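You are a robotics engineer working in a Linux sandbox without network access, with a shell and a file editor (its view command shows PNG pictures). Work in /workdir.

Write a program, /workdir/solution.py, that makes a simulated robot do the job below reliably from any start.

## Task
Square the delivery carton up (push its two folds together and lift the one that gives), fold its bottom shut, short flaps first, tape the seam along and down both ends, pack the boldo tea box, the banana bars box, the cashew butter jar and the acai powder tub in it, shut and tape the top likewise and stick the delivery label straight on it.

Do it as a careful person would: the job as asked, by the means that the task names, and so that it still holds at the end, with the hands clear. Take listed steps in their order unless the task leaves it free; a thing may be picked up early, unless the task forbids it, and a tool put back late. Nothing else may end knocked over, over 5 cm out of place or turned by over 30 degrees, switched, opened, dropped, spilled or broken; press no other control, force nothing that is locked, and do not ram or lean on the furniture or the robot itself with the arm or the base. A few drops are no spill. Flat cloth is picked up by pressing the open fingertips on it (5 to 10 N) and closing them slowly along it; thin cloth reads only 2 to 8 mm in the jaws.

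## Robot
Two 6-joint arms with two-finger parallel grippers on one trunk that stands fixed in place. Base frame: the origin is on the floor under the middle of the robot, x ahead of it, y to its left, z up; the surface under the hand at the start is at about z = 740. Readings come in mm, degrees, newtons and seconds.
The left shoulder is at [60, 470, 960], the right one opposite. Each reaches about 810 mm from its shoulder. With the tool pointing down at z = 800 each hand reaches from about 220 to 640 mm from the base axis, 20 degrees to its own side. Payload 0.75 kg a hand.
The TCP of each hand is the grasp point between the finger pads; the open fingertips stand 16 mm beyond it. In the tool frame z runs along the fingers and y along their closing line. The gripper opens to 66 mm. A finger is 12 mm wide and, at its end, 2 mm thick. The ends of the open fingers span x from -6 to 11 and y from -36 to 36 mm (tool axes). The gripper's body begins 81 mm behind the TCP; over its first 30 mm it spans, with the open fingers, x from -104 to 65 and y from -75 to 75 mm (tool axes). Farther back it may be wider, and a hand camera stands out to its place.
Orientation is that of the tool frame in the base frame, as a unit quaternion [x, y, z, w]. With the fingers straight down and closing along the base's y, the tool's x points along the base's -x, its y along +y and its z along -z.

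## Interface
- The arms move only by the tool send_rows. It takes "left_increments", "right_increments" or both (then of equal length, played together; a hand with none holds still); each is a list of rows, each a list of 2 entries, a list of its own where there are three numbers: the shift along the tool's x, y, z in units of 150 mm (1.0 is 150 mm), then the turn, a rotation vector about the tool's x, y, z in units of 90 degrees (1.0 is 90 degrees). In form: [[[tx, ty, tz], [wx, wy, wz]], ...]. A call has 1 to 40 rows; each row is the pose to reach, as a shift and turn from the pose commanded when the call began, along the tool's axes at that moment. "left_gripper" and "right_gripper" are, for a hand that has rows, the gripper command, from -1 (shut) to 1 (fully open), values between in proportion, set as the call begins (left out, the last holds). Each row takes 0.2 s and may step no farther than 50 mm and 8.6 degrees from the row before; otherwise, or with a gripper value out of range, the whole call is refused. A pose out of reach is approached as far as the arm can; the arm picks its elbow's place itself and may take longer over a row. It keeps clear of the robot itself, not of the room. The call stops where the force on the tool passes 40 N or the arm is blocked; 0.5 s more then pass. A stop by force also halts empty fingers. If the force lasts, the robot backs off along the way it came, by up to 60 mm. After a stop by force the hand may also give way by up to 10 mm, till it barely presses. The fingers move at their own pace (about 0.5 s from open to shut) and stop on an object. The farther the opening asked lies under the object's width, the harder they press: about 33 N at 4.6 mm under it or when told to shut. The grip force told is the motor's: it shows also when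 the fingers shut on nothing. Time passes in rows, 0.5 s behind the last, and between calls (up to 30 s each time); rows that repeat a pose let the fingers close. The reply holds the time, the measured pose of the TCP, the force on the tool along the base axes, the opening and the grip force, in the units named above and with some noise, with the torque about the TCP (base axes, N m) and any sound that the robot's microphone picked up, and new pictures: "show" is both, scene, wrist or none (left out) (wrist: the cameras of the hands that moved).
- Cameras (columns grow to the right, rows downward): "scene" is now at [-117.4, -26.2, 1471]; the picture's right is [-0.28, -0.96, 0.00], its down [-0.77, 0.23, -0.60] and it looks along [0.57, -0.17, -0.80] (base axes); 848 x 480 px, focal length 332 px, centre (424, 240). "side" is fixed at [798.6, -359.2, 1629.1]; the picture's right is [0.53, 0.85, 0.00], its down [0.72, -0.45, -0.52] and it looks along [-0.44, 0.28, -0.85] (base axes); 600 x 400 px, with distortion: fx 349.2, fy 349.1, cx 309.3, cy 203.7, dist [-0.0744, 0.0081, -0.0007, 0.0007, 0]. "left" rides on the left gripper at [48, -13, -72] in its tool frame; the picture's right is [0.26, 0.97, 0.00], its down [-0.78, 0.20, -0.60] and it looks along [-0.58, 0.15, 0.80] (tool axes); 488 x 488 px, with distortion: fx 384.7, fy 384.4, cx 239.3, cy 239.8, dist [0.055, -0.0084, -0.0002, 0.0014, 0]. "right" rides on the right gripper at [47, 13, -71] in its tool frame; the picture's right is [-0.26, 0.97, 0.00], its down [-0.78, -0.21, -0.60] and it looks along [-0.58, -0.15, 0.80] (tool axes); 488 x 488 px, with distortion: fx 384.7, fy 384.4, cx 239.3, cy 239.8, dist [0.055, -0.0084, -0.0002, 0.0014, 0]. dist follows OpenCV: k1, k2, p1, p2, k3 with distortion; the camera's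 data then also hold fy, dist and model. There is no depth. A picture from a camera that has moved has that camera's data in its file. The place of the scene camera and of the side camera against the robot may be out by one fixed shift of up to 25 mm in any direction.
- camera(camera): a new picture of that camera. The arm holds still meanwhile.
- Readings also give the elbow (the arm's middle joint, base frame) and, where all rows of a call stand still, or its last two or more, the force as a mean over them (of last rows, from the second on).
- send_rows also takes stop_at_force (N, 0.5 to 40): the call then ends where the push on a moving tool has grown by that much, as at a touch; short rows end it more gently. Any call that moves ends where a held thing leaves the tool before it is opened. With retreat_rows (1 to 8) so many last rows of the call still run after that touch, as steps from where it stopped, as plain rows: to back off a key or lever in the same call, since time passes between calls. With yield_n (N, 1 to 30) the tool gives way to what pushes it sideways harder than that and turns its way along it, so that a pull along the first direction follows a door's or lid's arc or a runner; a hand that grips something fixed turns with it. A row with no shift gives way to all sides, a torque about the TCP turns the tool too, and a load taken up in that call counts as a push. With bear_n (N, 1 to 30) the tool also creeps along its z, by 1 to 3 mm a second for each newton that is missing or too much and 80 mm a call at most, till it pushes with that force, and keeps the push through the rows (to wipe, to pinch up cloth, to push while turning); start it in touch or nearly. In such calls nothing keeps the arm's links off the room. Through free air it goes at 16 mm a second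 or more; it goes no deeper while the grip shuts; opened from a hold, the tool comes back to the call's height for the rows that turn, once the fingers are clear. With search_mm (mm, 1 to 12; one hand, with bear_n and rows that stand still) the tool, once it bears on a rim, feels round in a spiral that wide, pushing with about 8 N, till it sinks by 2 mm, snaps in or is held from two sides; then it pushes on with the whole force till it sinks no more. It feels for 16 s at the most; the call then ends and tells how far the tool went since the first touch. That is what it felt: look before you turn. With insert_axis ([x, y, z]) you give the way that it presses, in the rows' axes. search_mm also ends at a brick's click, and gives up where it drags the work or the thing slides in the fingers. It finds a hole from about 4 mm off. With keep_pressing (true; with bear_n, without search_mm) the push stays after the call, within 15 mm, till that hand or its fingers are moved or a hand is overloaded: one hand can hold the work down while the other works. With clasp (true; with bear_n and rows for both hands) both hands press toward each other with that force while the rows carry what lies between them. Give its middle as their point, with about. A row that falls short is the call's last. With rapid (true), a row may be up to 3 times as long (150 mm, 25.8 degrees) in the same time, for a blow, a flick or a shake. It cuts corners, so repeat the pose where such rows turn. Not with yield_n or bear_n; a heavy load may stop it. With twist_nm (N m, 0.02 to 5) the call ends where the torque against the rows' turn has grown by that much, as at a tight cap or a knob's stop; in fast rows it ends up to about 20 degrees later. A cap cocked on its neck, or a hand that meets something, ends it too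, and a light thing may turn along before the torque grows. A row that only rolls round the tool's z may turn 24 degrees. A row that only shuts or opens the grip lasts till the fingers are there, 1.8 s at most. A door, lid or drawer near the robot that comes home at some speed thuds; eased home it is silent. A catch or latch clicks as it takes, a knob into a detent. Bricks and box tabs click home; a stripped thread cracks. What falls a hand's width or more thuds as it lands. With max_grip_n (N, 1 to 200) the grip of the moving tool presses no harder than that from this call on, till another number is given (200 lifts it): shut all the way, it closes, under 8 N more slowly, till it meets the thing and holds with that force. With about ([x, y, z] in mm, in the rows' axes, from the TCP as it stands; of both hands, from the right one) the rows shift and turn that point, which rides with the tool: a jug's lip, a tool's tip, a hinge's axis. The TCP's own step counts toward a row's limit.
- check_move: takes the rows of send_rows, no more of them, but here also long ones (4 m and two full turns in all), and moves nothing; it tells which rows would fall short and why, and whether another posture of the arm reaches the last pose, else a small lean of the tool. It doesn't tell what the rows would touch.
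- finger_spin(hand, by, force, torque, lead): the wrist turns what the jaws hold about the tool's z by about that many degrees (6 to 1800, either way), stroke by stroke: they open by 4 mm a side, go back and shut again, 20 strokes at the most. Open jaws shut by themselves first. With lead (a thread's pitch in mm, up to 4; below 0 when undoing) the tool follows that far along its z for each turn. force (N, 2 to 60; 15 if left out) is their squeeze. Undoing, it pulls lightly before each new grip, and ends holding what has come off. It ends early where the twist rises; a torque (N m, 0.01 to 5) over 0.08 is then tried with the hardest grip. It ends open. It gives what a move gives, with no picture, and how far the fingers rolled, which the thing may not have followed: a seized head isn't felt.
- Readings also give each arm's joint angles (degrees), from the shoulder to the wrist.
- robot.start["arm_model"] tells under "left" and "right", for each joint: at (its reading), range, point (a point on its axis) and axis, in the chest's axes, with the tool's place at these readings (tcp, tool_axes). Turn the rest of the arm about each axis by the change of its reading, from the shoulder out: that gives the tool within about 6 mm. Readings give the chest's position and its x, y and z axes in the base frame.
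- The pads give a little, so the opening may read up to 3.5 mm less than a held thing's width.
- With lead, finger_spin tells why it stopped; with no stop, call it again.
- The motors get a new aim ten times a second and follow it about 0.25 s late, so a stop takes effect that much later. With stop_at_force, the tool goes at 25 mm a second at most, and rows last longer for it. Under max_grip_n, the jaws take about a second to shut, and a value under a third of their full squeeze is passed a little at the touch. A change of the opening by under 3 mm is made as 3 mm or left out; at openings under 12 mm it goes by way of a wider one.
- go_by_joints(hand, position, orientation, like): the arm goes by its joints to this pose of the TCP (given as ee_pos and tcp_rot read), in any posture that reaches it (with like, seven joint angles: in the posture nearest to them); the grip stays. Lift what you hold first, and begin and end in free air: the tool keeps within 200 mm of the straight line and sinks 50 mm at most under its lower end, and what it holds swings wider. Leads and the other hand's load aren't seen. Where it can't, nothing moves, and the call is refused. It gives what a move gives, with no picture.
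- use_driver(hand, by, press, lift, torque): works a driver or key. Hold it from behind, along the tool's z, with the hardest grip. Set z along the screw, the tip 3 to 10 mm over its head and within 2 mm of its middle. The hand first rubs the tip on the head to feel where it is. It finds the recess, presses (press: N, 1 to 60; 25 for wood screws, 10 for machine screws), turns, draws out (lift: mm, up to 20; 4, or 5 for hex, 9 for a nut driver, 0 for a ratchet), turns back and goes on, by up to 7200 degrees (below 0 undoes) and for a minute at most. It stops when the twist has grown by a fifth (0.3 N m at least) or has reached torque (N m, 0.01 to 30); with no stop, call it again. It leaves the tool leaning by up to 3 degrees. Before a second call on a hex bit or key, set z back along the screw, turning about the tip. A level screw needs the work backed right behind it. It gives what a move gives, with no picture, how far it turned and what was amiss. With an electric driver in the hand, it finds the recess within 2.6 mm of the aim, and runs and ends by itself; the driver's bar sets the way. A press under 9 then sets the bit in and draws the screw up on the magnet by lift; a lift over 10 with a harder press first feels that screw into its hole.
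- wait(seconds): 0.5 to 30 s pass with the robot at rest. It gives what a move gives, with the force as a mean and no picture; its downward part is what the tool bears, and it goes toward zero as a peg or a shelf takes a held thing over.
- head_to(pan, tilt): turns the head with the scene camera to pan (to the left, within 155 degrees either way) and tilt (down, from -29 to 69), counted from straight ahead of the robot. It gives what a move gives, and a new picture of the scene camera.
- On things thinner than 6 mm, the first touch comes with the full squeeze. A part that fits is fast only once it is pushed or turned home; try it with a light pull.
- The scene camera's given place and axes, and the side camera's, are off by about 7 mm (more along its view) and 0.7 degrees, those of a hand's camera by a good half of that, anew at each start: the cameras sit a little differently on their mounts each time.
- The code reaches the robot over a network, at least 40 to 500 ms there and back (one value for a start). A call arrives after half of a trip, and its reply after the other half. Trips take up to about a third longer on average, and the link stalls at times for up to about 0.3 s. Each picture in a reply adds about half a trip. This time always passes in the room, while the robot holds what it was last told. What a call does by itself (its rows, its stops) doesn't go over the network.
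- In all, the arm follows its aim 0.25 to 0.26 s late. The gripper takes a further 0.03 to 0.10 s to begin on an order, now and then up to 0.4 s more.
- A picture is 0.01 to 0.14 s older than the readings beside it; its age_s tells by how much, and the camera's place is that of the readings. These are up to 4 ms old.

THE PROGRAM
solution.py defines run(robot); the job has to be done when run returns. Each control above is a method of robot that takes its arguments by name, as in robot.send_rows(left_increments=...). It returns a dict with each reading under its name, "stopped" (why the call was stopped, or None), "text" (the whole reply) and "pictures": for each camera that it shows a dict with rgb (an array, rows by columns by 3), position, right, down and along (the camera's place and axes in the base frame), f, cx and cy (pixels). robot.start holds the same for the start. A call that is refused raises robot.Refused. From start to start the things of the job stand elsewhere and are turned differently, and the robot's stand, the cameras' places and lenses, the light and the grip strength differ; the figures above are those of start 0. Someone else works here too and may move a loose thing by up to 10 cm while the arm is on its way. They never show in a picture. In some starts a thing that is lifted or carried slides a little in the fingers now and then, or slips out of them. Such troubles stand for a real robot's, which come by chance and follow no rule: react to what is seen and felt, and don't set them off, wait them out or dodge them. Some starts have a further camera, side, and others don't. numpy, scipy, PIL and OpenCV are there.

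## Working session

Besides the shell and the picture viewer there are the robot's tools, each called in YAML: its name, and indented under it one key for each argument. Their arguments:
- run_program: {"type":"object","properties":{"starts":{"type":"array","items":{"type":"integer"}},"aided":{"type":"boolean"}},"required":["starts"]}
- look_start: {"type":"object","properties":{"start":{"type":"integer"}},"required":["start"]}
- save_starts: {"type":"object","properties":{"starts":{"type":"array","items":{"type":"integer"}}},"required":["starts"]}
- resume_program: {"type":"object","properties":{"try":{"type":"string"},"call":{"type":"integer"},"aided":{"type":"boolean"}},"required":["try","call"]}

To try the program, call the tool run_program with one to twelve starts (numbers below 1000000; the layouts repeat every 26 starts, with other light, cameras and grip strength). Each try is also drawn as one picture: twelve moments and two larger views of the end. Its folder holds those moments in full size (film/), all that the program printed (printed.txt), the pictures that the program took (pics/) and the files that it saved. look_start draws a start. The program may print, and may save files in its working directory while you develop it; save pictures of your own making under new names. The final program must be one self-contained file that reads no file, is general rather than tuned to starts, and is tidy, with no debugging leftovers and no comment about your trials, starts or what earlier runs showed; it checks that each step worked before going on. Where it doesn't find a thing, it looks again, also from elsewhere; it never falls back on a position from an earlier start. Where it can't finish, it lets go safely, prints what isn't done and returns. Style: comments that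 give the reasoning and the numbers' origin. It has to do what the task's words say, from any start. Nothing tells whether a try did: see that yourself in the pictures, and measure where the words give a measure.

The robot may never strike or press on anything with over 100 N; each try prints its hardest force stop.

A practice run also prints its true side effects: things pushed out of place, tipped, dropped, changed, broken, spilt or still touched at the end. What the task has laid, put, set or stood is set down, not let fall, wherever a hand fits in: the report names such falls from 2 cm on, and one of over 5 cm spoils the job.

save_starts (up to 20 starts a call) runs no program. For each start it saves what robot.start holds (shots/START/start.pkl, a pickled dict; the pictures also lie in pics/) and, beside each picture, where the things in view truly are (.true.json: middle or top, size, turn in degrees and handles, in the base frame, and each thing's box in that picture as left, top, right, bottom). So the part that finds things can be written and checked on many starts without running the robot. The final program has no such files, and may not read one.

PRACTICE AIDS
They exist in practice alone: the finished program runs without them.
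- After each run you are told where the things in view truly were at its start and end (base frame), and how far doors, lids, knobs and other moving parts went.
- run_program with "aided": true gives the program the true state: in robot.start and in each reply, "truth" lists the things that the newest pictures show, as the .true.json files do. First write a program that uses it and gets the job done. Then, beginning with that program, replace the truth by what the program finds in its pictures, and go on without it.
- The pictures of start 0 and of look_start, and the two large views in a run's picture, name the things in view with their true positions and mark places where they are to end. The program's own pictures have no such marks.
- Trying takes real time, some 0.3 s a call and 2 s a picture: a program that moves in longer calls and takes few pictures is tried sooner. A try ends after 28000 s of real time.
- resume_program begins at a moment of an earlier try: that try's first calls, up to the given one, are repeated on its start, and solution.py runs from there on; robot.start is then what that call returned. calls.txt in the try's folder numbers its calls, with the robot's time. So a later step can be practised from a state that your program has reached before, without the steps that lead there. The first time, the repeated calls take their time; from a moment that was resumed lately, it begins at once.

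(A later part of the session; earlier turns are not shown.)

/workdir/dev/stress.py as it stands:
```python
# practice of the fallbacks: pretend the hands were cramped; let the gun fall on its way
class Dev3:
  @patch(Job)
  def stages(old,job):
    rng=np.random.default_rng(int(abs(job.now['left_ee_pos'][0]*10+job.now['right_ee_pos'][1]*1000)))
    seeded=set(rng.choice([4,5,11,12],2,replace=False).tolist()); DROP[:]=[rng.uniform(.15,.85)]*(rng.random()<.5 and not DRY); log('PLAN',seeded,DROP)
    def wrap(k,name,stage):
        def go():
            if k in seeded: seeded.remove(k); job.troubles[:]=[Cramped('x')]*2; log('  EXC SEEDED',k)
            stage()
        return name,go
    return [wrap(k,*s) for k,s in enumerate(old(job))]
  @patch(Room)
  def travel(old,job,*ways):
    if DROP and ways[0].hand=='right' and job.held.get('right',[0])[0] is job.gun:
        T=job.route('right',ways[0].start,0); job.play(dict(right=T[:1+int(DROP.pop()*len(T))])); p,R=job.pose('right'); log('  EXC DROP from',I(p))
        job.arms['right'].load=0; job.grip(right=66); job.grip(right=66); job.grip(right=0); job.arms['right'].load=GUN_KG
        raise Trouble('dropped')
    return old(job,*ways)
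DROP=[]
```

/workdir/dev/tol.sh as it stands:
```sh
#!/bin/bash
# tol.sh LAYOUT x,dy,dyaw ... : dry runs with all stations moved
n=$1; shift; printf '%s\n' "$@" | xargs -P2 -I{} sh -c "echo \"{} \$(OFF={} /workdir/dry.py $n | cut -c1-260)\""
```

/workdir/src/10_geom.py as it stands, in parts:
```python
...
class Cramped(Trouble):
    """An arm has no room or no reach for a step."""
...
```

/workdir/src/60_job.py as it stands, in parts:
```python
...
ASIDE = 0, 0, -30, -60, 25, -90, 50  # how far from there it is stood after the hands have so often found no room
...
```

run_program:
  starts: [63,66,59,62,72,55,71,52,56,74,57,61]
  aided: true

```text
start 63: the program ran to its end; ended at 871 s after 380 calls; force stops 0; side effects: none; picture: runs/088_start63/film.png
truly, at the start (base frame, mm): delivery carton middle [496.0, -87.0, 742.0], turned -84.0 degrees; boldo tea box middle [343.0, 76.0, 770.0], turned -102.0 degrees; delivery carton inside top [451.0, -92.0, 818.0], turned -84.0 degrees; banana bars box middle [532.0, 126.0, 761.0], turned 76.0 degrees; cashew butter jar middle [335.0, 319.0, 773.0], turned 2.0 degrees; acai powder tub middle [355.0, 201.0, 777.0], turned -172.0 degrees; delivery label middle [619.0, 234.0, 815.0], turned -78.0 degrees; delivery carton left bottom flap middle [408.0, -61.0, 748.0], turned to 0.0 degrees (shut 90.0, open 0.0); delivery carton front bottom flap middle [407.0, -96.0, 742.0], turned to 0.0 degrees (shut 90.0, open 0.0); delivery carton back bottom flap middle [422.0, -245.0, 751.0], turned to 0.0 degrees (shut 90.0, open 0.0); delivery carton left wall middle [492.0, -52.0, 748.0], turned to 2.0 degrees (shut 90.0, open 0.0); label feeder middle [645.0, 240.0, 777.0], turned -78.0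 degrees; delivery carton back wall middle [511.0, -236.0, 751.0], turned to 178.0 degrees (shut 90.0, open 0.0); delivery carton left top flap middle [577.0, -44.0, 748.0], turned to 0.0 degrees (shut 90.0, open 0.0); delivery carton right wall middle [514.0, -272.0, 744.0], turned to 2.0 degrees (shut 90.0, open 0.0)
truly, at the end (base frame, mm): delivery carton middle [464.0, -46.0, 866.0], turned 151.0 degrees; boldo tea box middle [351.0, 412.0, 770.0], turned 143.0 degrees; delivery carton inside top [427.0, -114.0, 911.0], turned 151.0 degrees; banana bars box middle [449.0, 470.0, 761.0], turned -155.0 degrees; cashew butter jar middle [335.0, 319.0, 773.0], turned 2.0 degrees; acai powder tub middle [355.0, 201.0, 777.0], turned -172.0 degrees; delivery label middle [619.0, 234.0, 815.0], turned -78.0 degrees; delivery carton back bottom flap middle [403.0, -154.0, 941.0], turned to 52.2 degrees (shut 90.0, open 0.0); delivery carton back wall middle [389.0, -180.0, 866.0], turned to 90.7 degrees (shut 90.0, open 0.0); delivery carton right bottom flap middle [362.0, -78.0, 915.0], turned to 87.6 degrees (shut 90.0, open 0.0); delivery carton left bottom flap middle [491.0, -149.0, 915.0], turned to 87.5 degrees (shut 90.0, open 0.0); delivery carton front bottom flap middle [450.0, -73.0, 941.0], turned to 52.1 degrees (shut 90.0, open 0.0); delivery carton right wall middle [328.0, -60.0, 866.0], turned to 89.3 degrees (shut 90.0, open 0.0)
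truly, parts that move: delivery carton left bottom flap turns from 90 (shut) to 0 (open) degrees: 0 at the start, 0 to 108.5 on the way, 87.5 at the end; delivery carton front bottom flap turns from 90 (shut) to 0 (open) degrees: 0 at the start, 0 to 90.4 on the way, 52.1 at the end; delivery carton back bottom flap turns from 90 (shut) to 0 (open) degrees: 0 at the start, -2.6 to 90.3 on the way, 52.2 at the end; delivery carton left wall turns from 90 (shut) to 0 (open) degrees: 2 at the start, 2 to 135 on the way, 89.3 at the end; delivery carton back wall turns from 90 (shut) to 0 (open) degrees: 178 at the start, 45 to 178 on the way, 90.7 at the end; delivery carton left top flap turns from 90 (shut) to 0 (open) degrees: 0 at the start, 0 to 0 on the way, 0 at the end; delivery carton right wall turns from 90 (shut) to 0 (open) degrees: 2 at the start, 2 to 135 on the way, 89.3 at the end; delivery carton front top flap turns from 90 (shut) to 0 (open) degrees: 0 at the start, -0.6 to 1.7 on the way, 1.6 at the end

start 66: the program ran to its end; ended at 1322 s after 630 calls; force stops 0; side effects: none; picture: runs/088_start66/film.png
truly, at the start (base frame, mm): delivery carton middle [494.0, -122.0, 742.0], turned -87.0 degrees; boldo tea box middle [350.0, 119.0, 770.0], turned -76.0 degrees; delivery carton inside top [449.0, -124.0, 818.0], turned -87.0 degrees; banana bars box middle [516.0, 120.0, 761.0], turned -158.0 degrees; cashew butter jar middle [456.0, 366.0, 773.0], turned -75.0 degrees; acai powder tub middle [441.0, 256.0, 777.0], turned 126.0 degrees; delivery label middle [661.0, 174.0, 815.0], turned -67.0 degrees; delivery carton left bottom flap middle [407.0, -91.0, 748.0], turned to 0.0 degrees (shut 90.0, open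 0.0); delivery carton front bottom flap middle [405.0, -126.0, 742.0], turned to 0.0 degrees (shut 90.0, open 0.0); delivery carton left wall middle [492.0, -87.0, 748.0], turned to 2.0 degrees (shut 90.0, open 0.0); delivery carton back bottom flap middle [412.0, -276.0, 751.0], turned to 0.0 degrees (shut 90.0, open 0.0); delivery carton right bottom flap middle [418.0, -311.0, 744.0], turned to -0.0 degrees (shut 90.0, open 0.0); delivery carton back wall middle [501.0, -272.0, 751.0], turned to 178.0 degrees (shut 90.0, open 0.0); delivery carton left top flap middle [577.0, -83.0, 748.0], turned to 0.0 degrees (shut 90.0, open 0.0); delivery carton front top flap middle [582.0, -117.0, 742.0], turned to 0.0 degrees (shut 90.0, open 0.0); label feeder middle [685.0, 184.0, 777.0], turned -67.0 degrees
truly, at the end (base frame, mm): boldo tea box middle [424.0, -99.0, 777.0], turned -124.0 degrees; delivery carton inside top [479.0, -146.0, 748.0], turned -31.0 degrees; banana bars box middle [533.0, -168.0, 768.0], turned 58.0 degrees; cashew butter jar middle [460.0, -176.0, 776.0], turned 176.0 degrees; acai powder tub middle [492.0, -113.0, 781.0], turned 82.0 degrees; delivery label middle [494.0, -119.0, 845.0], turned -120.0 degrees
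truly, parts that move: delivery carton left bottom flap turns from 90 (shut) to 0 (open) degrees: 0 at the start, 0 to 106.7 on the way, 89.7 at the end; delivery carton front bottom flap turns from 90 (shut) to 0 (open) degrees: 0 at the start, -1.5 to 90.4 on the way, 90 at the end; delivery carton left wall turns from 90 (shut) to 0 (open) degrees: 2 at the start, 2 to 135 on the way, 87.6 at the end; delivery carton back bottom flap turns from 90 (shut) to 0 (open) degrees: 0 at the start, -2.7 to 90.3 on the way, 89.9 at the end; delivery carton right bottom flap turns from 90 (shut) to 0 (open) degrees: -0 at the start, -0 to 105.6 on the way, 89.7 at the end; delivery carton back wall turns from 90 (shut) to 0 (open) degrees: 178 at the start, 45 to 178 on the way, 92.4 at the end; delivery carton left top flap turns from 90 (shut) to 0 (open) degrees: 0 at the start, -0.8 to 98 on the way, 90 at the end; delivery carton front top flap turns from 90 (shut) to 0 (open) degrees: 0 at the start, -1.9 to 90.4 on the way, 90.3 at the end

start 59: the program ran to its end; ended at 1371 s after 672 calls; force stops 0; side effects: none; picture: runs/088_start59/film.png
truly, at the start (base frame, mm): delivery carton middle [438.0, -309.0, 742.0], turned -110.0 degrees; boldo tea box middle [347.0, -28.0, 770.0], turned -78.0 degrees; delivery carton inside top [396.0, -294.0, 818.0], turned -110.0 degrees; banana bars box middle [447.0, -5.0, 761.0], turned 104.0 degrees; cashew butter jar middle [470.0, 106.0, 773.0], turned -88.0 degrees; acai powder tub middle [427.0, 206.0, 777.0], turned -84.0 degrees; delivery label middle [602.0, -29.0, 815.0], turned -64.0 degrees; delivery carton front bottom flap middle [354.0, -279.0, 742.0], turned to 0.0 degrees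 (shut 90.0, open 0.0); delivery carton back bottom flap middle [302.0, -419.0, 751.0], turned to 0.0 degrees (shut 90.0, open 0.0); delivery carton left bottom flap middle [370.0, -247.0, 748.0], turned to 0.0 degrees (shut 90.0, open 0.0); delivery carton back wall middle [386.0, -450.0, 751.0], turned to 178.0 degrees (shut 90.0, open 0.0); delivery carton left wall middle [450.0, -276.0, 748.0], turned to 2.0 degrees (shut 90.0, open 0.0); delivery carton right wall middle [374.0, -483.0, 744.0], turned to 2.0 degrees (shut 90.0, open 0.0); delivery carton front top flap middle [521.0, -340.0, 742.0], turned to 0.0 degrees (shut 90.0, open 0.0); delivery carton left top flap middle [529.0, -306.0, 748.0], turned to 0.0 degrees (shut 90.0, open 0.0); delivery carton back top flap middle [469.0, -481.0, 751.0], turned to 0.0 degrees (shut 90.0, open 0.0)
truly, at the end (base frame, mm): boldo tea box middle [373.0, -130.0, 777.0], turned 62.0 degrees; delivery carton inside top [428.0, -172.0, 748.0], turned -26.0 degrees; banana bars box middle [487.0, -182.0, 768.0], turned -117.0 degrees; cashew butter jar middle [412.0, -203.0, 776.0], turned 38.0 degrees; acai powder tub middle [444.0, -132.0, 781.0], turned -50.0 degrees; delivery carton back top flap middle [417.0, -209.0, 843.0], turned to 90.2 degrees (shut 90.0, open 0.0)
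truly, parts that move: delivery carton front bottom flap turns from 90 (shut) to 0 (open) degrees: 0 at the start, 0 to 90.4 on the way, 90 at the end; delivery carton back bottom flap turns from 90 (shut) to 0 (open) degrees: 0 at the start, -2.8 to 90.3 on the way, 90 at the end; delivery carton left bottom flap turns from 90 (shut) to 0 (open) degrees: 0 at the start, 0 to 105.4 on the way, 89.7 at the end; delivery carton back wall turns from 90 (shut) to 0 (open) degrees: 178 at the start, 45 to 178 on the way, 92.5 at the end; delivery carton left wall turns from 90 (shut) to 0 (open) degrees: 2 at the start, 2 to 135 on the way, 87.5 at the end; delivery carton right wall turns from 90 (shut) to 0 (open) degrees: 2 at the start, 2 to 135 on the way, 87.5 at the end; delivery carton front top flap turns from 90 (shut) to 0 (open) degrees: 0 at the start, -0.9 to 90.3 on the way, 90.3 at the end; delivery carton left top flap turns from 90 (shut) to 0 (open) degrees: 0 at the start, -0.1 to 96.4 on the way, 89.9 at the end

start 62: the program ran to its end; ended at 1302 s after 693 calls; force stops 0; side effects: none; picture: runs/088_start62/film.png
truly, at the start (base frame, mm): delivery carton middle [545.0, -190.0, 742.0], turned -89.0 degrees; boldo tea box middle [445.0, 222.0, 770.0], turned -172.0 degrees; delivery carton inside top [501.0, -190.0, 818.0], turned -89.0 degrees; banana bars box middle [550.0, 33.0, 761.0], turned -116.0 degrees; cashew butter jar middle [375.0, -81.0, 773.0], turned -157.0 degrees; acai powder tub middle [559.0, 241.0, 777.0], turned -137.0 degrees; delivery label middle [663.0, 102.0, 815.0], turned -89.0 degrees; delivery carton back bottom flap middle [458.0, -340.0, 751.0], turned to 0.0 degrees (shut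 90.0, open 0.0); delivery carton back wall middle [547.0, -339.0, 751.0], turned to 178.0 degrees (shut 90.0, open 0.0); delivery carton front bottom flap middle [457.0, -190.0, 742.0], turned to 0.0 degrees (shut 90.0, open 0.0); delivery carton left bottom flap middle [460.0, -155.0, 748.0], turned to 0.0 degrees (shut 90.0, open 0.0); delivery carton back top flap middle [636.0, -339.0, 751.0], turned to 0.0 degrees (shut 90.0, open 0.0); delivery carton left wall middle [545.0, -154.0, 748.0], turned to 2.0 degrees (shut 90.0, open 0.0); delivery carton front top flap middle [634.0, -189.0, 742.0], turned to 0.0 degrees (shut 90.0, open 0.0); delivery carton left top flap middle [630.0, -154.0, 748.0], turned to 0.0 degrees (shut 90.0, open 0.0); green tape gun middle [563.0, -580.0, 769.0], turned 11.0 degrees
truly, at the end (base frame, mm): delivery carton middle [517.0, -78.0, 793.0], turned -32.0 degrees; boldo tea box middle [419.0, -92.0, 777.0], turned 58.0 degrees; delivery carton inside top [477.0, -144.0, 748.0], turned -32.0 degrees; banana bars box middle [531.0, -163.0, 768.0], turned -121.0 degrees; cashew butter jar middle [460.0, -174.0, 776.0], turned 43.0 degrees; acai powder tub middle [490.0, -110.0, 781.0], turned -167.0 degrees; delivery label middle [488.0, -115.0, 845.0], turned -122.0 degrees
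truly, parts that move: delivery carton back bottom flap turns from 90 (shut) to 0 (open) degrees: 0 at the start, -2.4 to 90.3 on the way, 89.9 at the end; delivery carton back wall turns from 90 (shut) to 0 (open) degrees: 178 at the start, 45 to 178 on the way, 92.4 at the end; delivery carton front bottom flap turns from 90 (shut) to 0 (open) degrees: 0 at the start, 0 to 90.4 on the way, 90 at the end; delivery carton left bottom flap turns from 90 (shut) to 0 (open) degrees: 0 at the start, 0 to 104.2 on the way, 89.7 at the end; delivery carton back top flap turns from 90 (shut) to 0 (open) degrees: 0 at the start, -0.7 to 90.3 on the way, 90.2 at the end; delivery carton left wall turns from 90 (shut) to 0 (open) degrees: 2 at the start, 2 to 135 on the way, 87.6 at the end; delivery carton front top flap turns from 90 (shut) to 0 (open) degrees: 0 at the start, -1.4 to 90.3 on the way, 90.3 at the end; delivery carton left top flap turns from 90 (shut) to 0 (open) degrees: 0 at the start, -0.4 to 95.6 on the way, 90 at the end

start 72: the program ran to its end; ended at 1292 s after 626 calls; force stops 0; side effects: none; picture: runs/088_start72/film.png
truly, at the start (base frame, mm): delivery carton middle [437.0, -76.0, 742.0], turned -76.0 degrees; boldo tea box middle [369.0, 186.0, 770.0], turned 95.0 degrees; delivery carton inside top [393.0, -87.0, 818.0], turned -76.0 degrees; banana bars box middle [485.0, 143.0, 761.0], turned -133.0 degrees; cashew butter jar middle [440.0, 245.0, 773.0], turned 102.0 degrees; acai powder tub middle [467.0, 340.0, 777.0], turned 178.0 degrees; delivery label middle [637.0, 264.0, 815.0], turned -98.0 degrees; delivery carton left bottom flap middle [346.0, -62.0, 748.0], turned to 0.0 degrees (shut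 90.0, open 0.0); delivery carton front bottom flap middle [350.0, -97.0, 742.0], turned to 0.0 degrees (shut 90.0, open 0.0); delivery carton left wall middle [428.0, -42.0, 748.0], turned to 2.0 degrees (shut 90.0, open 0.0); delivery carton back bottom flap middle [385.0, -243.0, 751.0], turned to 0.0 degrees (shut 90.0, open 0.0); delivery carton back wall middle [472.0, -222.0, 751.0], turned to 178.0 degrees (shut 90.0, open 0.0); delivery carton left top flap middle [511.0, -22.0, 748.0], turned to 0.0 degrees (shut 90.0, open 0.0); delivery carton front top flap middle [523.0, -55.0, 742.0], turned to 0.0 degrees (shut 90.0, open 0.0); delivery carton back top flap middle [558.0, -201.0, 751.0], turned to 0.0 degrees (shut 90.0, open 0.0); label feeder middle [663.0, 261.0, 777.0], turned -98.0 degrees
truly, at the end (base frame, mm): delivery carton middle [510.0, -95.0, 792.0], turned -30.0 degrees; boldo tea box middle [418.0, -118.0, 777.0], turned -120.0 degrees; delivery carton inside top [472.0, -162.0, 748.0], turned -30.0 degrees; banana bars box middle [527.0, -181.0, 768.0], turned 61.0 degrees; cashew butter jar middle [451.0, -195.0, 776.0], turned -120.0 degrees; acai powder tub middle [485.0, -129.0, 781.0], turned 125.0 degrees; delivery label middle [487.0, -131.0, 845.0], turned -118.0 degrees
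truly, parts that move: delivery carton left bottom flap turns from 90 (shut) to 0 (open) degrees: 0 at the start, 0 to 105.7 on the way, 89.7 at the end; delivery carton front bottom flap turns from 90 (shut) to 0 (open) degrees: 0 at the start, -1.4 to 90.4 on the way, 90 at the end; delivery carton left wall turns from 90 (shut) to 0 (open) degrees: 2 at the start, 2 to 135 on the way, 87.5 at the end; delivery carton back bottom flap turns from 90 (shut) to 0 (open) degrees: 0 at the start, -3.1 to 90.3 on the way, 90 at the end; delivery carton back wall turns from 90 (shut) to 0 (open) degrees: 178 at the start, 45 to 178 on the way, 92.5 at the end; delivery carton left top flap turns from 90 (shut) to 0 (open) degrees: 0 at the start, -0.5 to 95.7 on the way, 90 at the end; delivery carton front top flap turns from 90 (shut) to 0 (open) degrees: 0 at the start, -1.1 to 90.3 on the way, 90.3 at the end; delivery carton back top flap turns from 90 (shut) to 0 (open) degrees: 0 at the start, -0.8 to 90.3 on the way, 90.2 at the end

start 55: the program ran to its end; ended at 1456 s after 692 calls; force stops 2, the hardest at 40 N; side effects: none; picture: runs/088_start55/film.png
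truly, at the start (base frame, mm): delivery carton middle [359.0, -195.0, 742.0], turned -80.0 degrees; boldo tea box middle [349.0, 46.0, 770.0], turned -91.0 degrees; delivery carton inside top [315.0, -202.0, 818.0], turned -80.0 degrees; banana bars box middle [524.0, -2.0, 761.0], turned -13.0 degrees; cashew butter jar middle [309.0, 182.0, 773.0], turned 19.0 degrees; acai powder tub middle [392.0, 177.0, 777.0], turned -7.0 degrees; delivery label middle [555.0, 121.0, 815.0], turned -70.0 degrees; delivery carton left wall middle [353.0, -160.0, 748.0], turned to 2.0 degrees (shut 90.0, open 0.0); delivery carton left bottom flap middle [269.0, -175.0, 748.0], turned to 0.0 degrees (shut 90.0, open 0.0); delivery carton front bottom flap middle [271.0, -210.0, 742.0], turned to 0.0 degrees (shut 90.0, open 0.0); delivery carton left top flap middle [436.0, -146.0, 748.0], turned to 0.0 degrees (shut 90.0, open 0.0); delivery carton front top flap middle [446.0, -180.0, 742.0], turned to 0.0 degrees (shut 90.0, open 0.0); delivery carton back wall middle [384.0, -342.0, 751.0], turned to 178.0 degrees (shut 90.0, open 0.0); delivery carton back bottom flap middle [297.0, -358.0, 751.0], turned to 0.0 degrees (shut 90.0, open 0.0); delivery carton back top flap middle [472.0, -327.0, 751.0], turned to 0.0 degrees (shut 90.0, open 0.0)
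truly, at the end (base frame, mm): delivery carton middle [463.0, -96.0, 792.0], turned -26.0 degrees; boldo tea box middle [375.0, -127.0, 777.0], turned -120.0 degrees; delivery carton inside top [430.0, -165.0, 748.0], turned -26.0 degrees; banana bars box middle [492.0, -175.0, 768.0], turned -115.0 degrees; cashew butter jar middle [415.0, -199.0, 776.0], turned -164.0 degrees; acai powder tub middle [449.0, -126.0, 781.0], turned 54.0 degrees; delivery label middle [440.0, -137.0, 845.0], turned -116.0 degrees; delivery carton back top flap middle [418.0, -202.0, 843.0], turned to 90.2 degrees (shut 90.0, open 0.0)
truly, parts that move: delivery carton left wall turns from 90 (shut) to 0 (open) degrees: 2 at the start, 2 to 135 on the way, 87.6 at the end; delivery carton left bottom flap turns from 90 (shut) to 0 (open) degrees: 0 at the start, 0 to 105.2 on the way, 89.7 at the end; delivery carton front bottom flap turns from 90 (shut) to 0 (open) degrees: 0 at the start, 0 to 90.3 on the way, 90 at the end; delivery carton left top flap turns from 90 (shut) to 0 (open) degrees: 0 at the start, 0 to 97 on the way, 90 at the end; delivery carton front top flap turns from 90 (shut) to 0 (open) degrees: 0 at the start, -6.3 to 90.3 on the way, 90.3 at the end; delivery carton back wall turns from 90 (shut) to 0 (open) degrees: 178 at the start, 45 to 178 on the way, 92.4 at the end; delivery carton back bottom flap turns from 90 (shut) to 0 (open) degrees: 0 at the start, -2.7 to 90.3 on the way, 90 at the end; delivery carton back top flap turns from 90 (shut) to 0 (open) degrees: 0 at the start, -1.3 to 90.3 on the way, 90.2 at the end

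start 71: the program ran to its end; ended at 747 s after 325 calls; force stops 0; side effects: none; picture: runs/088_start71/film.png
truly, at the start (base frame, mm): delivery carton middle [390.0, -133.0, 742.0], turned -74.0 degrees; boldo tea box middle [394.0, 66.0, 770.0], turned -109.0 degrees; delivery carton inside top [347.0, -145.0, 818.0], turned -74.0 degrees; banana bars box middle [529.0, 83.0, 761.0], turned 62.0 degrees; cashew butter jar middle [401.0, 183.0, 773.0], turned -109.0 degrees; acai powder tub middle [446.0, 281.0, 777.0], turned 71.0 degrees; delivery label middle [657.0, 156.0, 815.0], turned -83.0 degrees; delivery carton left bottom flap middle [298.0, -123.0, 748.0], turned to 0.0 degrees (shut 90.0, open 0.0); delivery carton front bottom flap middle [304.0, -157.0, 742.0], turned to 0.0 degrees (shut 90.0, open 0.0); delivery carton left wall middle [380.0, -99.0, 748.0], turned to 2.0 degrees (shut 90.0, open 0.0); delivery carton left top flap middle [462.0, -76.0, 748.0], turned to 0.0 degrees (shut 90.0, open 0.0); delivery carton back bottom flap middle [345.0, -302.0, 751.0], turned to 0.0 degrees (shut 90.0, open 0.0); delivery carton front top flap middle [475.0, -109.0, 742.0], turned to 0.0 degrees (shut 90.0, open 0.0); delivery carton back wall middle [431.0, -277.0, 751.0], turned to 178.0 degrees (shut 90.0, open 0.0); delivery carton back top flap middle [516.0, -253.0, 751.0], turned to 0.0 degrees (shut 90.0, open 0.0)
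truly, at the end (base frame, mm): boldo tea box middle [416.0, 425.0, 770.0], turned 18.0 degrees; delivery carton inside top [423.0, -105.0, 911.0], turned 146.0 degrees; banana bars box middle [529.0, 83.0, 761.0], turned 62.0 degrees; cashew butter jar middle [401.0, 183.0, 773.0], turned -109.0 degrees; acai powder tub middle [446.0, 281.0, 777.0], turned 71.0 degrees; delivery label middle [657.0, 156.0, 815.0], turned -83.0 degrees
truly, parts that move: delivery carton left bottom flap turns from 90 (shut) to 0 (open) degrees: 0 at the start, 0 to 106.6 on the way, 87.3 at the end; delivery carton front bottom flap turns from 90 (shut) to 0 (open) degrees: 0 at the start, 0 to 90.3 on the way, 51.9 at the end; delivery carton left wall turns from 90 (shut) to 0 (open) degrees: 2 at the start, 2 to 135 on the way, 89.7 at the end; delivery carton left top flap turns from 90 (shut) to 0 (open) degrees: 0 at the start, 0 to 0 on the way, -0 at the end; delivery carton back bottom flap turns from 90 (shut) to 0 (open) degrees: 0 at the start, -2.6 to 90.3 on the way, 52.1 at the end; delivery carton front top flap turns from 90 (shut) to 0 (open) degrees: 0 at the start, -2.8 to 2.2 on the way, 1.6 at the end; delivery carton back wall turns from 90 (shut) to 0 (open) degrees: 178 at the start, 45 to 178 on the way, 90.3 at the end; delivery carton back top flap turns from 90 (shut) to 0 (open) degrees: 0 at the start, -0.2 to 2.7 on the way, 1.1 at the end

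start 52: the program ran to its end; ended at 1091 s after 474 calls; force stops 0; side effects: ord tea was dropped, not set down; boldo tea box was let fall 19 cm into its place; picture: runs/088_start52/film.png
truly, at the start (base frame, mm): delivery carton middle [384.0, -190.0, 742.0], turned -92.0 degrees; boldo tea box middle [259.0, 185.0, 770.0], turned 67.0 degrees; delivery carton inside top [339.0, -188.0, 818.0], turned -92.0 degrees; banana bars box middle [415.0, 50.0, 761.0], turned -15.0 degrees; cashew butter jar middle [389.0, 217.0, 773.0], turned 52.0 degrees; acai powder tub middle [558.0, -55.0, 777.0], turned 93.0 degrees; delivery label middle [535.0, 95.0, 815.0], turned -87.0 degrees; delivery carton left wall middle [385.0, -154.0, 748.0], turned to 2.0 degrees (shut 90.0, open 0.0); delivery carton left bottom flap middle [300.0, -152.0, 748.0], turned to 0.0 degrees (shut 90.0, open 0.0); delivery carton front bottom flap middle [295.0, -187.0, 742.0], turned to 0.0 degrees (shut 90.0, open 0.0); delivery carton left top flap middle [470.0, -157.0, 748.0], turned to 0.0 degrees (shut 90.0, open 0.0); delivery carton front top flap middle [472.0, -193.0, 742.0], turned to 0.0 degrees (shut 90.0, open 0.0); delivery carton back wall middle [379.0, -339.0, 751.0], turned to 178.0 degrees (shut 90.0, open 0.0); delivery carton back bottom flap middle [290.0, -336.0, 751.0], turned to 0.0 degrees (shut 90.0, open 0.0); delivery carton back top flap middle [467.0, -342.0, 751.0], turned to 0.0 degrees (shut 90.0, open 0.0); delivery carton right wall middle [377.0, -375.0, 744.0], turned to 2.0 degrees (shut 90.0, open 0.0)
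truly, at the end (base frame, mm): delivery carton middle [459.0, -211.0, 792.0], turned -27.0 degrees; boldo tea box middle [237.0, -3.0, 765.0], turned 120.0 degrees; delivery carton inside top [425.0, -279.0, 748.0], turned -27.0 degrees; banana bars box middle [454.0, 346.0, 761.0], turned 8.0 degrees; cashew butter jar middle [389.0, 217.0, 773.0], turned 52.0 degrees; acai powder tub middle [335.0, 327.0, 777.0], turned 116.0 degrees; delivery label middle [535.0, 95.0, 815.0], turned -87.0 degrees; delivery carton back top flap middle [395.0, -351.0, 881.0], turned to -1.1 degrees (shut 90.0, open 0.0); delivery carton left top flap middle [328.0, -230.0, 877.0], turned to 0.0 degrees (shut 90.0, open 0.0); delivery carton back wall middle [395.0, -351.0, 792.0], turned to 92.5 degrees (shut 90.0, open 0.0); delivery carton right top flap middle [527.0, -331.0, 877.0], turned to -0.0 degrees (shut 90.0, open 0.0); delivery carton front top flap middle [459.0, -212.0, 881.0], turned to 0.9 degrees (shut 90.0, open 0.0); delivery carton left wall middle [328.0, -230.0, 792.0], turned to 87.5 degrees (shut 90.0, open 0.0)
truly, parts that move: delivery carton left wall turns from 90 (shut) to 0 (open) degrees: 2 at the start, 2 to 135 on the way, 87.5 at the end; delivery carton left bottom flap turns from 90 (shut) to 0 (open) degrees: 0 at the start, 0 to 106.6 on the way, 89.9 at the end; delivery carton front bottom flap turns from 90 (shut) to 0 (open) degrees: 0 at the start, -2.1 to 90.3 on the way, 90.2 at the end; delivery carton left top flap turns from 90 (shut) to 0 (open) degrees: 0 at the start, 0 to 0 on the way, 0 at the end; delivery carton front top flap turns from 90 (shut) to 0 (open) degrees: 0 at the start, -4.5 to 1.9 on the way, 0.9 at the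 end; delivery carton back wall turns from 90 (shut) to 0 (open) degrees: 178 at the start, 45 to 178 on the way, 92.5 at the end; delivery carton back bottom flap turns from 90 (shut) to 0 (open) degrees: 0 at the start, -2.5 to 90.3 on the way, 90.2 at the end; delivery carton back top flap turns from 90 (shut) to 0 (open) degrees: 0 at the start, -1.1 to 3.5 on the way, -1.1 at the end

start 56: the program ran to its end; ended at 1348 s after 672 calls; force stops 0; side effects: none; picture: runs/088_start56/film.png
truly, at the start (base frame, mm): delivery carton middle [342.0, -188.0, 742.0], turned -92.0 degrees; boldo tea box middle [301.0, 87.0, 770.0], turned 76.0 degrees; delivery carton inside top [297.0, -186.0, 818.0], turned -92.0 degrees; banana bars box middle [373.0, -23.0, 761.0], turned 0.0 degrees; cashew butter jar middle [477.0, -22.0, 773.0], turned -114.0 degrees; acai powder tub middle [413.0, 158.0, 777.0], turned 64.0 degrees; delivery label middle [580.0, 87.0, 815.0], turned -71.0 degrees; delivery carton left wall middle [343.0, -153.0, 748.0], turned to 2.0 degrees (shut 90.0, open 0.0); delivery carton back wall middle [337.0, -337.0, 751.0], turned to 178.0 degrees (shut 90.0, open 0.0); delivery carton front top flap middle [431.0, -190.0, 742.0], turned to 0.0 degrees (shut 90.0, open 0.0); delivery carton left top flap middle [428.0, -155.0, 748.0], turned to 0.0 degrees (shut 90.0, open 0.0); delivery carton front bottom flap middle [253.0, -185.0, 742.0], turned to 0.0 degrees (shut 90.0, open 0.0); delivery carton left bottom flap middle [258.0, -150.0, 748.0], turned to 0.0 degrees (shut 90.0, open 0.0); delivery carton back top flap middle [426.0, -340.0, 751.0], turned to 0.0 degrees (shut 90.0, open 0.0); delivery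 carton back bottom flap middle [249.0, -335.0, 751.0], turned to 0.0 degrees (shut 90.0, open 0.0); label feeder middle [605.0, 96.0, 777.0], turned -71.0 degrees
truly, at the end (base frame, mm): delivery carton middle [458.0, -210.0, 792.0], turned -26.0 degrees; boldo tea box middle [368.0, -236.0, 777.0], turned 62.0 degrees; delivery carton inside top [424.0, -279.0, 748.0], turned -26.0 degrees; banana bars box middle [481.0, -290.0, 768.0], turned -116.0 degrees; cashew butter jar middle [408.0, -307.0, 777.0], turned 20.0 degrees; acai powder tub middle [310.0, -101.0, 766.0], turned -40.0 degrees; delivery label middle [580.0, 87.0, 815.0], turned -71.0 degrees; delivery carton back top flap middle [394.0, -351.0, 881.0], turned to -1.0 degrees (shut 90.0, open 0.0); delivery carton left top flap middle [325.0, -231.0, 877.0], turned to -0.8 degrees (shut 90.0, open 0.0); delivery carton back wall middle [394.0, -350.0, 792.0], turned to 91.6 degrees (shut 90.0, open 0.0); delivery carton front top flap middle [457.0, -211.0, 881.0], turned to 1.1 degrees (shut 90.0, open 0.0); delivery carton right top flap middle [527.0, -329.0, 877.0], turned to 0.0 degrees (shut 90.0, open 0.0); delivery carton left wall middle [325.0, -231.0, 792.0], turned to 88.4 degrees (shut 90.0, open 0.0)
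truly, parts that move: delivery carton left wall turns from 90 (shut) to 0 (open) degrees: 2 at the start, 2 to 135 on the way, 88.4 at the end; delivery carton back wall turns from 90 (shut) to 0 (open) degrees: 178 at the start, 45 to 178 on the way, 91.6 at the end; delivery carton front top flap turns from 90 (shut) to 0 (open) degrees: 0 at the start, -1.8 to 1.8 on the way, 1.1 at the end; delivery carton left top flap turns from 90 (shut) to 0 (open) degrees: 0 at the start, -0.8 to 0 on the way, -0.8 at the end; delivery carton front bottom flap turns from 90 (shut) to 0 (open) degrees: 0 at the start, 0 to 90.3 on the way, 90.2 at the end; delivery carton left bottom flap turns from 90 (shut) to 0 (open) degrees: 0 at the start, 0 to 103.3 on the way, 89.9 at the end; delivery carton back top flap turns from 90 (shut) to 0 (open) degrees: 0 at the start, -1 to 2.7 on the way, -1 at the end; delivery carton back bottom flap turns from 90 (shut) to 0 (open) degrees: 0 at the start, -2.8 to 90.3 on the way, 90.2 at the end

start 74: the program ran to its end; ended at 1215 s after 678 calls; force stops 0; side effects: none; picture: runs/088_start74/film.png
truly, at the start (base frame, mm): delivery carton middle [422.0, -290.0, 742.0], turned -124.0 degrees; boldo tea box middle [383.0, -60.0, 770.0], turned -135.0 degrees; delivery carton inside top [385.0, -265.0, 818.0], turned -124.0 degrees; banana bars box middle [508.0, -99.0, 761.0], turned 24.0 degrees; cashew butter jar middle [387.0, 73.0, 773.0], turned -99.0 degrees; acai powder tub middle [447.0, 142.0, 777.0], turned -83.0 degrees; delivery label middle [544.0, 31.0, 815.0], turned -110.0 degrees; label feeder middle [569.0, 22.0, 777.0], turned -110.0 degrees; delivery carton back top flap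 middle [412.0, -464.0, 751.0], turned to 0.0 degrees (shut 90.0, open 0.0); delivery carton back wall middle [338.0, -415.0, 751.0], turned to 178.0 degrees (shut 90.0, open 0.0); delivery carton front top flap middle [495.0, -340.0, 742.0], turned to 0.0 degrees (shut 90.0, open 0.0); delivery carton left top flap middle [512.0, -309.0, 748.0], turned to 0.0 degrees (shut 90.0, open 0.0); delivery carton left wall middle [441.0, -261.0, 748.0], turned to 2.0 degrees (shut 90.0, open 0.0); delivery carton back bottom flap middle [264.0, -365.0, 751.0], turned to 0.0 degrees (shut 90.0, open 0.0); delivery carton front bottom flap middle [348.0, -241.0, 742.0], turned to 0.0 degrees (shut 90.0, open 0.0); delivery carton left bottom flap middle [371.0, -214.0, 748.0], turned to 0.0 degrees (shut 90.0, open 0.0)
truly, at the end (base frame, mm): delivery carton middle [474.0, -76.0, 792.0], turned -28.0 degrees; boldo tea box middle [381.0, -102.0, 777.0], turned 60.0 degrees; delivery carton inside top [438.0, -144.0, 748.0], turned -28.0 degrees; banana bars box middle [496.0, -160.0, 768.0], turned 62.0 degrees; cashew butter jar middle [423.0, -175.0, 776.0], turned 7.0 degrees; acai powder tub middle [451.0, -111.0, 781.0], turned -25.0 degrees; delivery label middle [448.0, -115.0, 845.0], turned -117.0 degrees
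truly, parts that move: delivery carton back top flap turns from 90 (shut) to 0 (open) degrees: 0 at the start, -5 to 90.3 on the way, 90.2 at the end; delivery carton back wall turns from 90 (shut) to 0 (open) degrees: 178 at the start, 45 to 178 on the way, 92.3 at the end; delivery carton front top flap turns from 90 (shut) to 0 (open) degrees: 0 at the start, -3.9 to 90.3 on the way, 90.3 at the end; delivery carton left top flap turns from 90 (shut) to 0 (open) degrees: 0 at the start, -0.2 to 96.2 on the way, 90 at the end; delivery carton left wall turns from 90 (shut) to 0 (open) degrees: 2 at the start, 2 to 135 on the way, 87.7 at the end; delivery carton back bottom flap turns from 90 (shut) to 0 (open) degrees: 0 at the start, -2.9 to 90.3 on the way, 90 at the end; delivery carton front bottom flap turns from 90 (shut) to 0 (open) degrees: 0 at the start, -2.6 to 90.3 on the way, 90 at the end; delivery carton left bottom flap turns from 90 (shut) to 0 (open) degrees: 0 at the start, 0 to 103.6 on the way, 89.7 at the end

start 57: the program ran to its end; ended at 1379 s after 702 calls; force stops 0; side effects: none; picture: runs/088_start57/film.png
truly, at the start (base frame, mm): boldo tea box middle [361.0, 120.0, 770.0], turned -33.0 degrees; delivery carton inside top [377.0, -218.0, 818.0], turned -69.0 degrees; banana bars box middle [484.0, 0.0, 761.0], turned 174.0 degrees; cashew butter jar middle [399.0, 293.0, 773.0], turned 91.0 degrees; acai powder tub middle [469.0, 193.0, 777.0], turned 145.0 degrees; delivery label middle [596.0, 134.0, 815.0], turned -77.0 degrees; delivery carton back wall middle [473.0, -342.0, 751.0], turned to 178.0 degrees (shut 90.0, open 0.0); delivery carton back bottom flap middle [390.0, -374.0, 751.0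], turned to 0.0 degrees (shut 90.0, open 0.0); delivery carton right wall middle [485.0, -375.0, 744.0], turned to 2.0 degrees (shut 90.0, open 0.0); delivery carton left wall middle [407.0, -170.0, 748.0], turned to 2.0 degrees (shut 90.0, open 0.0); delivery carton front bottom flap middle [336.0, -234.0, 742.0], turned to 0.0 degrees (shut 90.0, open 0.0); delivery carton back top flap middle [556.0, -311.0, 751.0], turned to 0.0 degrees (shut 90.0, open 0.0); delivery carton right bottom flap middle [406.0, -406.0, 744.0], turned to -0.0 degrees (shut 90.0, open 0.0); delivery carton left bottom flap middle [327.0, -200.0, 748.0], turned to 0.0 degrees (shut 90.0, open 0.0); delivery carton front top flap middle [502.0, -171.0, 742.0], turned to 0.0 degrees (shut 90.0, open 0.0); delivery carton left top flap middle [486.0, -139.0, 748.0], turned to 0.0 degrees (shut 90.0, open 0.0)
truly, at the end (base frame, mm): boldo tea box middle [375.0, -127.0, 777.0], turned -118.0 degrees; delivery carton inside top [429.0, -169.0, 748.0], turned -26.0 degrees; banana bars box middle [488.0, -181.0, 768.0], turned 65.0 degrees; cashew butter jar middle [413.0, -203.0, 776.0], turned -143.0 degrees; acai powder tub middle [449.0, -139.0, 781.0], turned 178.0 degrees; delivery label middle [438.0, -141.0, 845.0], turned -115.0 degrees; delivery carton back top flap middle [418.0, -207.0, 843.0], turned to 90.2 degrees (shut 90.0, open 0.0)
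truly, parts that move: delivery carton back wall turns from 90 (shut) to 0 (open) degrees: 178 at the start, 45 to 178 on the way, 92.4 at the end; delivery carton back bottom flap turns from 90 (shut) to 0 (open) degrees: 0 at the start, -2.2 to 90.3 on the way, 90 at the end; delivery carton right wall turns from 90 (shut) to 0 (open) degrees: 2 at the start, 2 to 135 on the way, 87.6 at the end; delivery carton left wall turns from 90 (shut) to 0 (open) degrees: 2 at the start, 2 to 135 on the way, 87.6 at the end; delivery carton front bottom flap turns from 90 (shut) to 0 (open) degrees: 0 at the start, 0 to 90.3 on the way, 90 at the end; delivery carton back top flap turns from 90 (shut) to 0 (open) degrees: 0 at the start, -0.9 to 90.3 on the way, 90.2 at the end; delivery carton right bottom flap turns from 90 (shut) to 0 (open) degrees: -0 at the start, -0 to 100.7 on the way, 89.7 at the end; delivery carton left bottom flap turns from 90 (shut) to 0 (open) degrees: 0 at the start, 0 to 102 on the way, 89.7 at the end

start 61: the program ran to its end; ended at 1387 s after 749 calls; force stops 8, the hardest at 40 N; side effects: none; picture: runs/088_start61/film.png
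truly, at the start (base frame, mm): delivery carton middle [510.0, -129.0, 742.0], turned -101.0 degrees; boldo tea box middle [404.0, 315.0, 770.0], turned -38.0 degrees; delivery carton inside top [466.0, -121.0, 818.0], turned -101.0 degrees; banana bars box middle [444.0, 167.0, 761.0], turned 180.0 degrees; cashew butter jar middle [488.0, 85.0, 773.0], turned 94.0 degrees; acai powder tub middle [361.0, 38.0, 777.0], turned -105.0 degrees; delivery label middle [685.0, 147.0, 815.0], turned -89.0 degrees; delivery carton back bottom flap middle [394.0, -260.0, 751.0], turned to 0.0 degrees (shut 90.0, open 0.0); delivery carton front bottom flap middle [422.0, -112.0, 742.0], turned to 0.0 degrees (shut 90.0, open 0.0); delivery carton left bottom flap middle [433.0, -79.0, 748.0], turned to 0.0 degrees (shut 90.0, open 0.0); delivery carton back wall middle [482.0, -276.0, 751.0], turned to 178.0 degrees (shut 90.0, open 0.0); delivery carton left wall middle [516.0, -94.0, 748.0], turned to 2.0 degrees (shut 90.0, open 0.0); delivery carton back top flap middle [569.0, -293.0, 751.0], turned to 0.0 degrees (shut 90.0, open 0.0); delivery carton front top flap middle [597.0, -146.0, 742.0], turned to 0.0 degrees (shut 90.0, open 0.0); delivery carton left top flap middle [600.0, -110.0, 748.0], turned to 0.0 degrees (shut 90.0, open 0.0)
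truly, at the end (base frame, mm): delivery carton middle [463.0, -91.0, 792.0], turned -26.0 degrees; boldo tea box middle [369.0, -122.0, 777.0], turned -119.0 degrees; delivery carton inside top [429.0, -159.0, 748.0], turned -26.0 degrees; banana bars box middle [487.0, -176.0, 768.0], turned 65.0 degrees; cashew butter jar middle [413.0, -189.0, 776.0], turned 43.0 degrees; acai powder tub middle [441.0, -128.0, 781.0], turned -42.0 degrees; delivery label middle [441.0, -131.0, 845.0], turned -116.0 degrees; delivery carton back top flap middle [418.0, -197.0, 843.0], turned to 90.2 degrees (shut 90.0, open 0.0)
truly, parts that move: delivery carton back bottom flap turns from 90 (shut) to 0 (open) degrees: 0 at the start, -3.3 to 90.3 on the way, 90 at the end; delivery carton front bottom flap turns from 90 (shut) to 0 (open) degrees: 0 at the start, -0.1 to 90.3 on the way, 90 at the end; delivery carton left bottom flap turns from 90 (shut) to 0 (open) degrees: 0 at the start, 0 to 103 on the way, 89.7 at the end; delivery carton back wall turns from 90 (shut) to 0 (open) degrees: 178 at the start, 45 to 178 on the way, 92.5 at the end; delivery carton left wall turns from 90 (shut) to 0 (open) degrees: 2 at the start, 2 to 135 on the way, 87.5 at the end; delivery carton back top flap turns from 90 (shut) to 0 (open) degrees: 0 at the start, -1.4 to 90.3 on the way, 90.2 at the end; delivery carton front top flap turns from 90 (shut) to 0 (open) degrees: 0 at the start, -4 to 90.4 on the way, 90.2 at the end; delivery carton left top flap turns from 90 (shut) to 0 (open) degrees: 0 at the start, -1.5 to 95.7 on the way, 89.9 at the end
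```

```bash
cd /workdir
grep -H PLAN runs/088_*/log.txt; N=9 W=210 ./sm 088
```

```text
runs/088_start52/log.txt:PLAN {12, 4} []
runs/088_start55/log.txt:PLAN {11, 4} []
runs/088_start56/log.txt:PLAN {11, 4} [0.44294955856729235]
runs/088_start57/log.txt:PLAN {11, 12} []
runs/088_start59/log.txt:PLAN {11, 4} []
runs/088_start61/log.txt:PLAN {12, 5} []
runs/088_start62/log.txt:PLAN {4, 5} [0.6073414356435329]
runs/088_start63/log.txt:PLAN {4, 12} [0.7199070540194467]
runs/088_start66/log.txt:PLAN {4, 5} []
runs/088_start71/log.txt:PLAN {12, 5} [0.44724780596671265]
runs/088_start72/log.txt:PLAN {11, 4} []
runs/088_start74/log.txt:PLAN {4, 5} []
--- 088_start52: 0 1 2 3 4 5 6 6 6 6 6 6 6  END #470 t1086 real 2314
3 #189   EXC SEEDED 4
6 #336   a move was stopped: stopped in row 7 (right hand): the held thing left the tool; the commanded pose is now the measured one < lose_track < play < travel < travel < reach < pack:2401
6 #342   the boldo tea box does not show < confirm < reach < take < pack:2399
6 #342   the boldo tea box does not show < confirm < reach < take < pack:2399
6 #342   the boldo tea box does not show < confirm < reach < take < pack:2399
6 #342   the boldo tea box does not show < confirm < reach < take < pack:2399
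6 #342   the boldo tea box does not show < confirm < reach < take < pack:2399
6 #342   the boldo tea box does not show < confirm < reach < take < pack:2399
6 #342 PRINT Gave up, as the boldo tea box does not show. Not done: pack the boldo tea box; pack the banana bars box; pack the cashew butter jar; pack the acai powder tub; shut the top; tape the top; stick the 
--- 088_start55: 0 1 2 3 4 4 5 6 7 8 8 9 10 11 12  END #688 t1450 real 3178
3 #196   EXC SEEDED 4
4 #233   a move was stopped: stopped in row 4 (right hand): the force on the tool passed its limit at 40 N (the readings are from after the stop); the commanded pose is now the measured one < lose_track < play 
4 #233   a move was stopped: stopped in row 10 (right hand): the force on the tool passed its limit at 40 N (the readings are from after the stop); the commanded pose is now the measured one < lose_track < play
8 #434   the cashew butter jar has been moved < confirm < reach < take < shift < bring < pack:2396
10 #566   EXC SEEDED 11
--- 088_start56: 0 1 2 3 4 4 5 6 7 7 8 9 9 9 9 9 9 9  END #668 t1344 real 2892
3 #213   EXC SEEDED 4
4 #253   EXC DROP from [697,-568,1155]
4 #253   dropped < travel < tape:2336
7 #440   a move was stopped: stopped in row 8 (left hand): the held thing left the tool; the commanded pose is now the measured one < lose_track < play < travel < travel < set_down < shift < bring < pack:2396
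9 #538   a move was stopped: stopped in row 3 (right hand): the held thing left the tool; the commanded pose is now the measured one < lose_track < play < move < do < do < take < pack:2399
9 #538   the acai powder tub does not show < confirm < reach < take < pack:2399
9 #538   the acai powder tub does not show < confirm < reach < take < pack:2399
9 #538   the acai powder tub does not show < confirm < reach < take < pack:2399
9 #538   the acai powder tub does not show < confirm < reach < take < pack:2399
--- 088_start57: 0 1 1 2 3 4 4 5 6 7 8 9 10 11 12  END #698 t1374 real 3135
1    the boldo tea box has been moved < confirm < reach < take < shift < aside < <genexpr> < make_room < drag < square:2029
4 #265   the tape did not take from end to end < tape:2354
10 #583   EXC SEEDED 11
11 #654   EXC SEEDED 12
--- 088_start59: 0 1 2 3 4 5 6 7 8 9 10 11 12  END #668 t1366 real 3005
3 #211   EXC SEEDED 4
10 #549   EXC SEEDED 11
--- 088_start61: 0 1 2 3 4 4 5 6 6 7 8 9 10 11 11 12  END #745 t1383 real 3166
4 #232   a move was stopped: stopped in row 14 (right hand): the force on the tool passed its limit at 40 N (the readings are from after the stop); the commanded pose is now the measured one < lose_track < play
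4 #232   a move was stopped: stopped in row 4 (right hand): the force on the tool passed its limit at 40 N (the readings are from after the stop); the commanded pose is now the measured one < lose_track < play 
4 #310   EXC SEEDED 5
6 #355   the boldo tea box has been moved < confirm < reach < take < shift < bring < pack:2396
11 #606   a move was stopped: stopped in row 7 (right hand): the force on the tool passed its limit at 40 N (the readings are from after the stop); the commanded pose is now the measured one < lose_track < play
11 #606   a move was stopped: stopped in row 4 (right hand): the force on the tool passed its limit at 40 N (the readings are from after the stop); the commanded pose is now the measured one < lose_track < play
11 #683   EXC SEEDED 12
--- 088_start62: 0 1 2 3 4 4 5 6 7 7 8 9 10 11 12  END #689 t1297 real 2958
3 #191   EXC SEEDED 4
4 #224   EXC DROP from [635,-708,1300]
4 #224   dropped < travel < tape:2336
4 #304   EXC SEEDED 5
7 #386   the banana bars box has been moved < confirm < reach < take < shift < bring < pack:2396
--- 088_start63: 0 1 2 3 4 4 4 4 4  END #376 t863 real 2083
3 #183   EXC SEEDED 4
4 #215   EXC DROP from [712,-519,1196]
4 #215   dropped < travel < tape:2336
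4 #247   not to be found: tape gun < find < tape:2334
4 #289   EXC Cramped: the right hand has no room or reach for its next move < choose < choose < right_gun < take_gun < tape:2335
4 #323   EXC Cramped: the right hand has no room or reach for its next move < choose < choose < right_gun < take_gun < tape:2335
4 #359   EXC Cramped: the right hand has no room or reach for its next move < choose < choose < right_gun < take_gun < tape:2335
4 #359 PRINT Gave up, as the right hand has no room or reach for its next move. Not done: tape the bottom; turn the carton over; pack the boldo tea box; pack the banana bars box; pack the cashew butter jar; pac
--- 088_start66: 0 1 1 2 3 4 5 6 7 8 9 10 11 12  END #626 t1316 real 2942
1 #102   the flat carton does not open < break_open < square:2042
3 #194   EXC SEEDED 4
4 #266   EXC SEEDED 5
--- 088_start71: 0 1 2 2 3 4 4 4 4 4 4 4  END #321 t732 real 1802
2 #108   the carton has been moved < confirm < stand_up:2069
4 #193   EXC DROP from [771,-581,996]
4 #193   dropped < travel < tape:2336
4 #211   out of reach: right [ 623. -790.  847.] from [-28.  55.  45.  -8.  59. -70.] < tracks < move < do < do < reach < take < right_gun < take_gun < tape:2335
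4 #233   out of reach: right [ 622. -790.  847.] from [-28.  55.  45.  -8.  59. -70.] < tracks < move < do < do < reach < take < right_gun < take_gun < tape:2335
4 #253   out of reach: right [ 623. -791.  847.] from [-28.  55.  45.  -8.  59. -70.] < tracks < move < do < do < reach < take < right_gun < take_gun < tape:2335
4 #272   out of reach: right [ 623. -790.  847.] from [-28.  55.  45.  -8.  59. -69.] < tracks < move < do < do < reach < take < right_gun < take_gun < tape:2335
4 #291   out of reach: right [ 623. -790.  847.] from [-28.  55.  45.  -8.  59. -69.] < tracks < move < do < do < reach < take < right_gun < take_gun < tape:2335
4 #311   out of reach: right [ 623. -790.  847.] from [-28.  55.  45.  -8.  59. -70.] < tracks < move < do < do < reach < take < right_gun < take_gun < tape:2335
--- 088_start72: 0 1 2 3 4 5 6 7 8 9 10 11 12  END #622 t1286 real 2866
3 #159   EXC SEEDED 4
10 #501   EXC SEEDED 11
--- 088_start74: 0 1 2 3 4 5 6 7 8 9 10 11 12  END #674 t1211 real 2752
3 #230   EXC SEEDED 4
4 #316   EXC SEEDED 5
```

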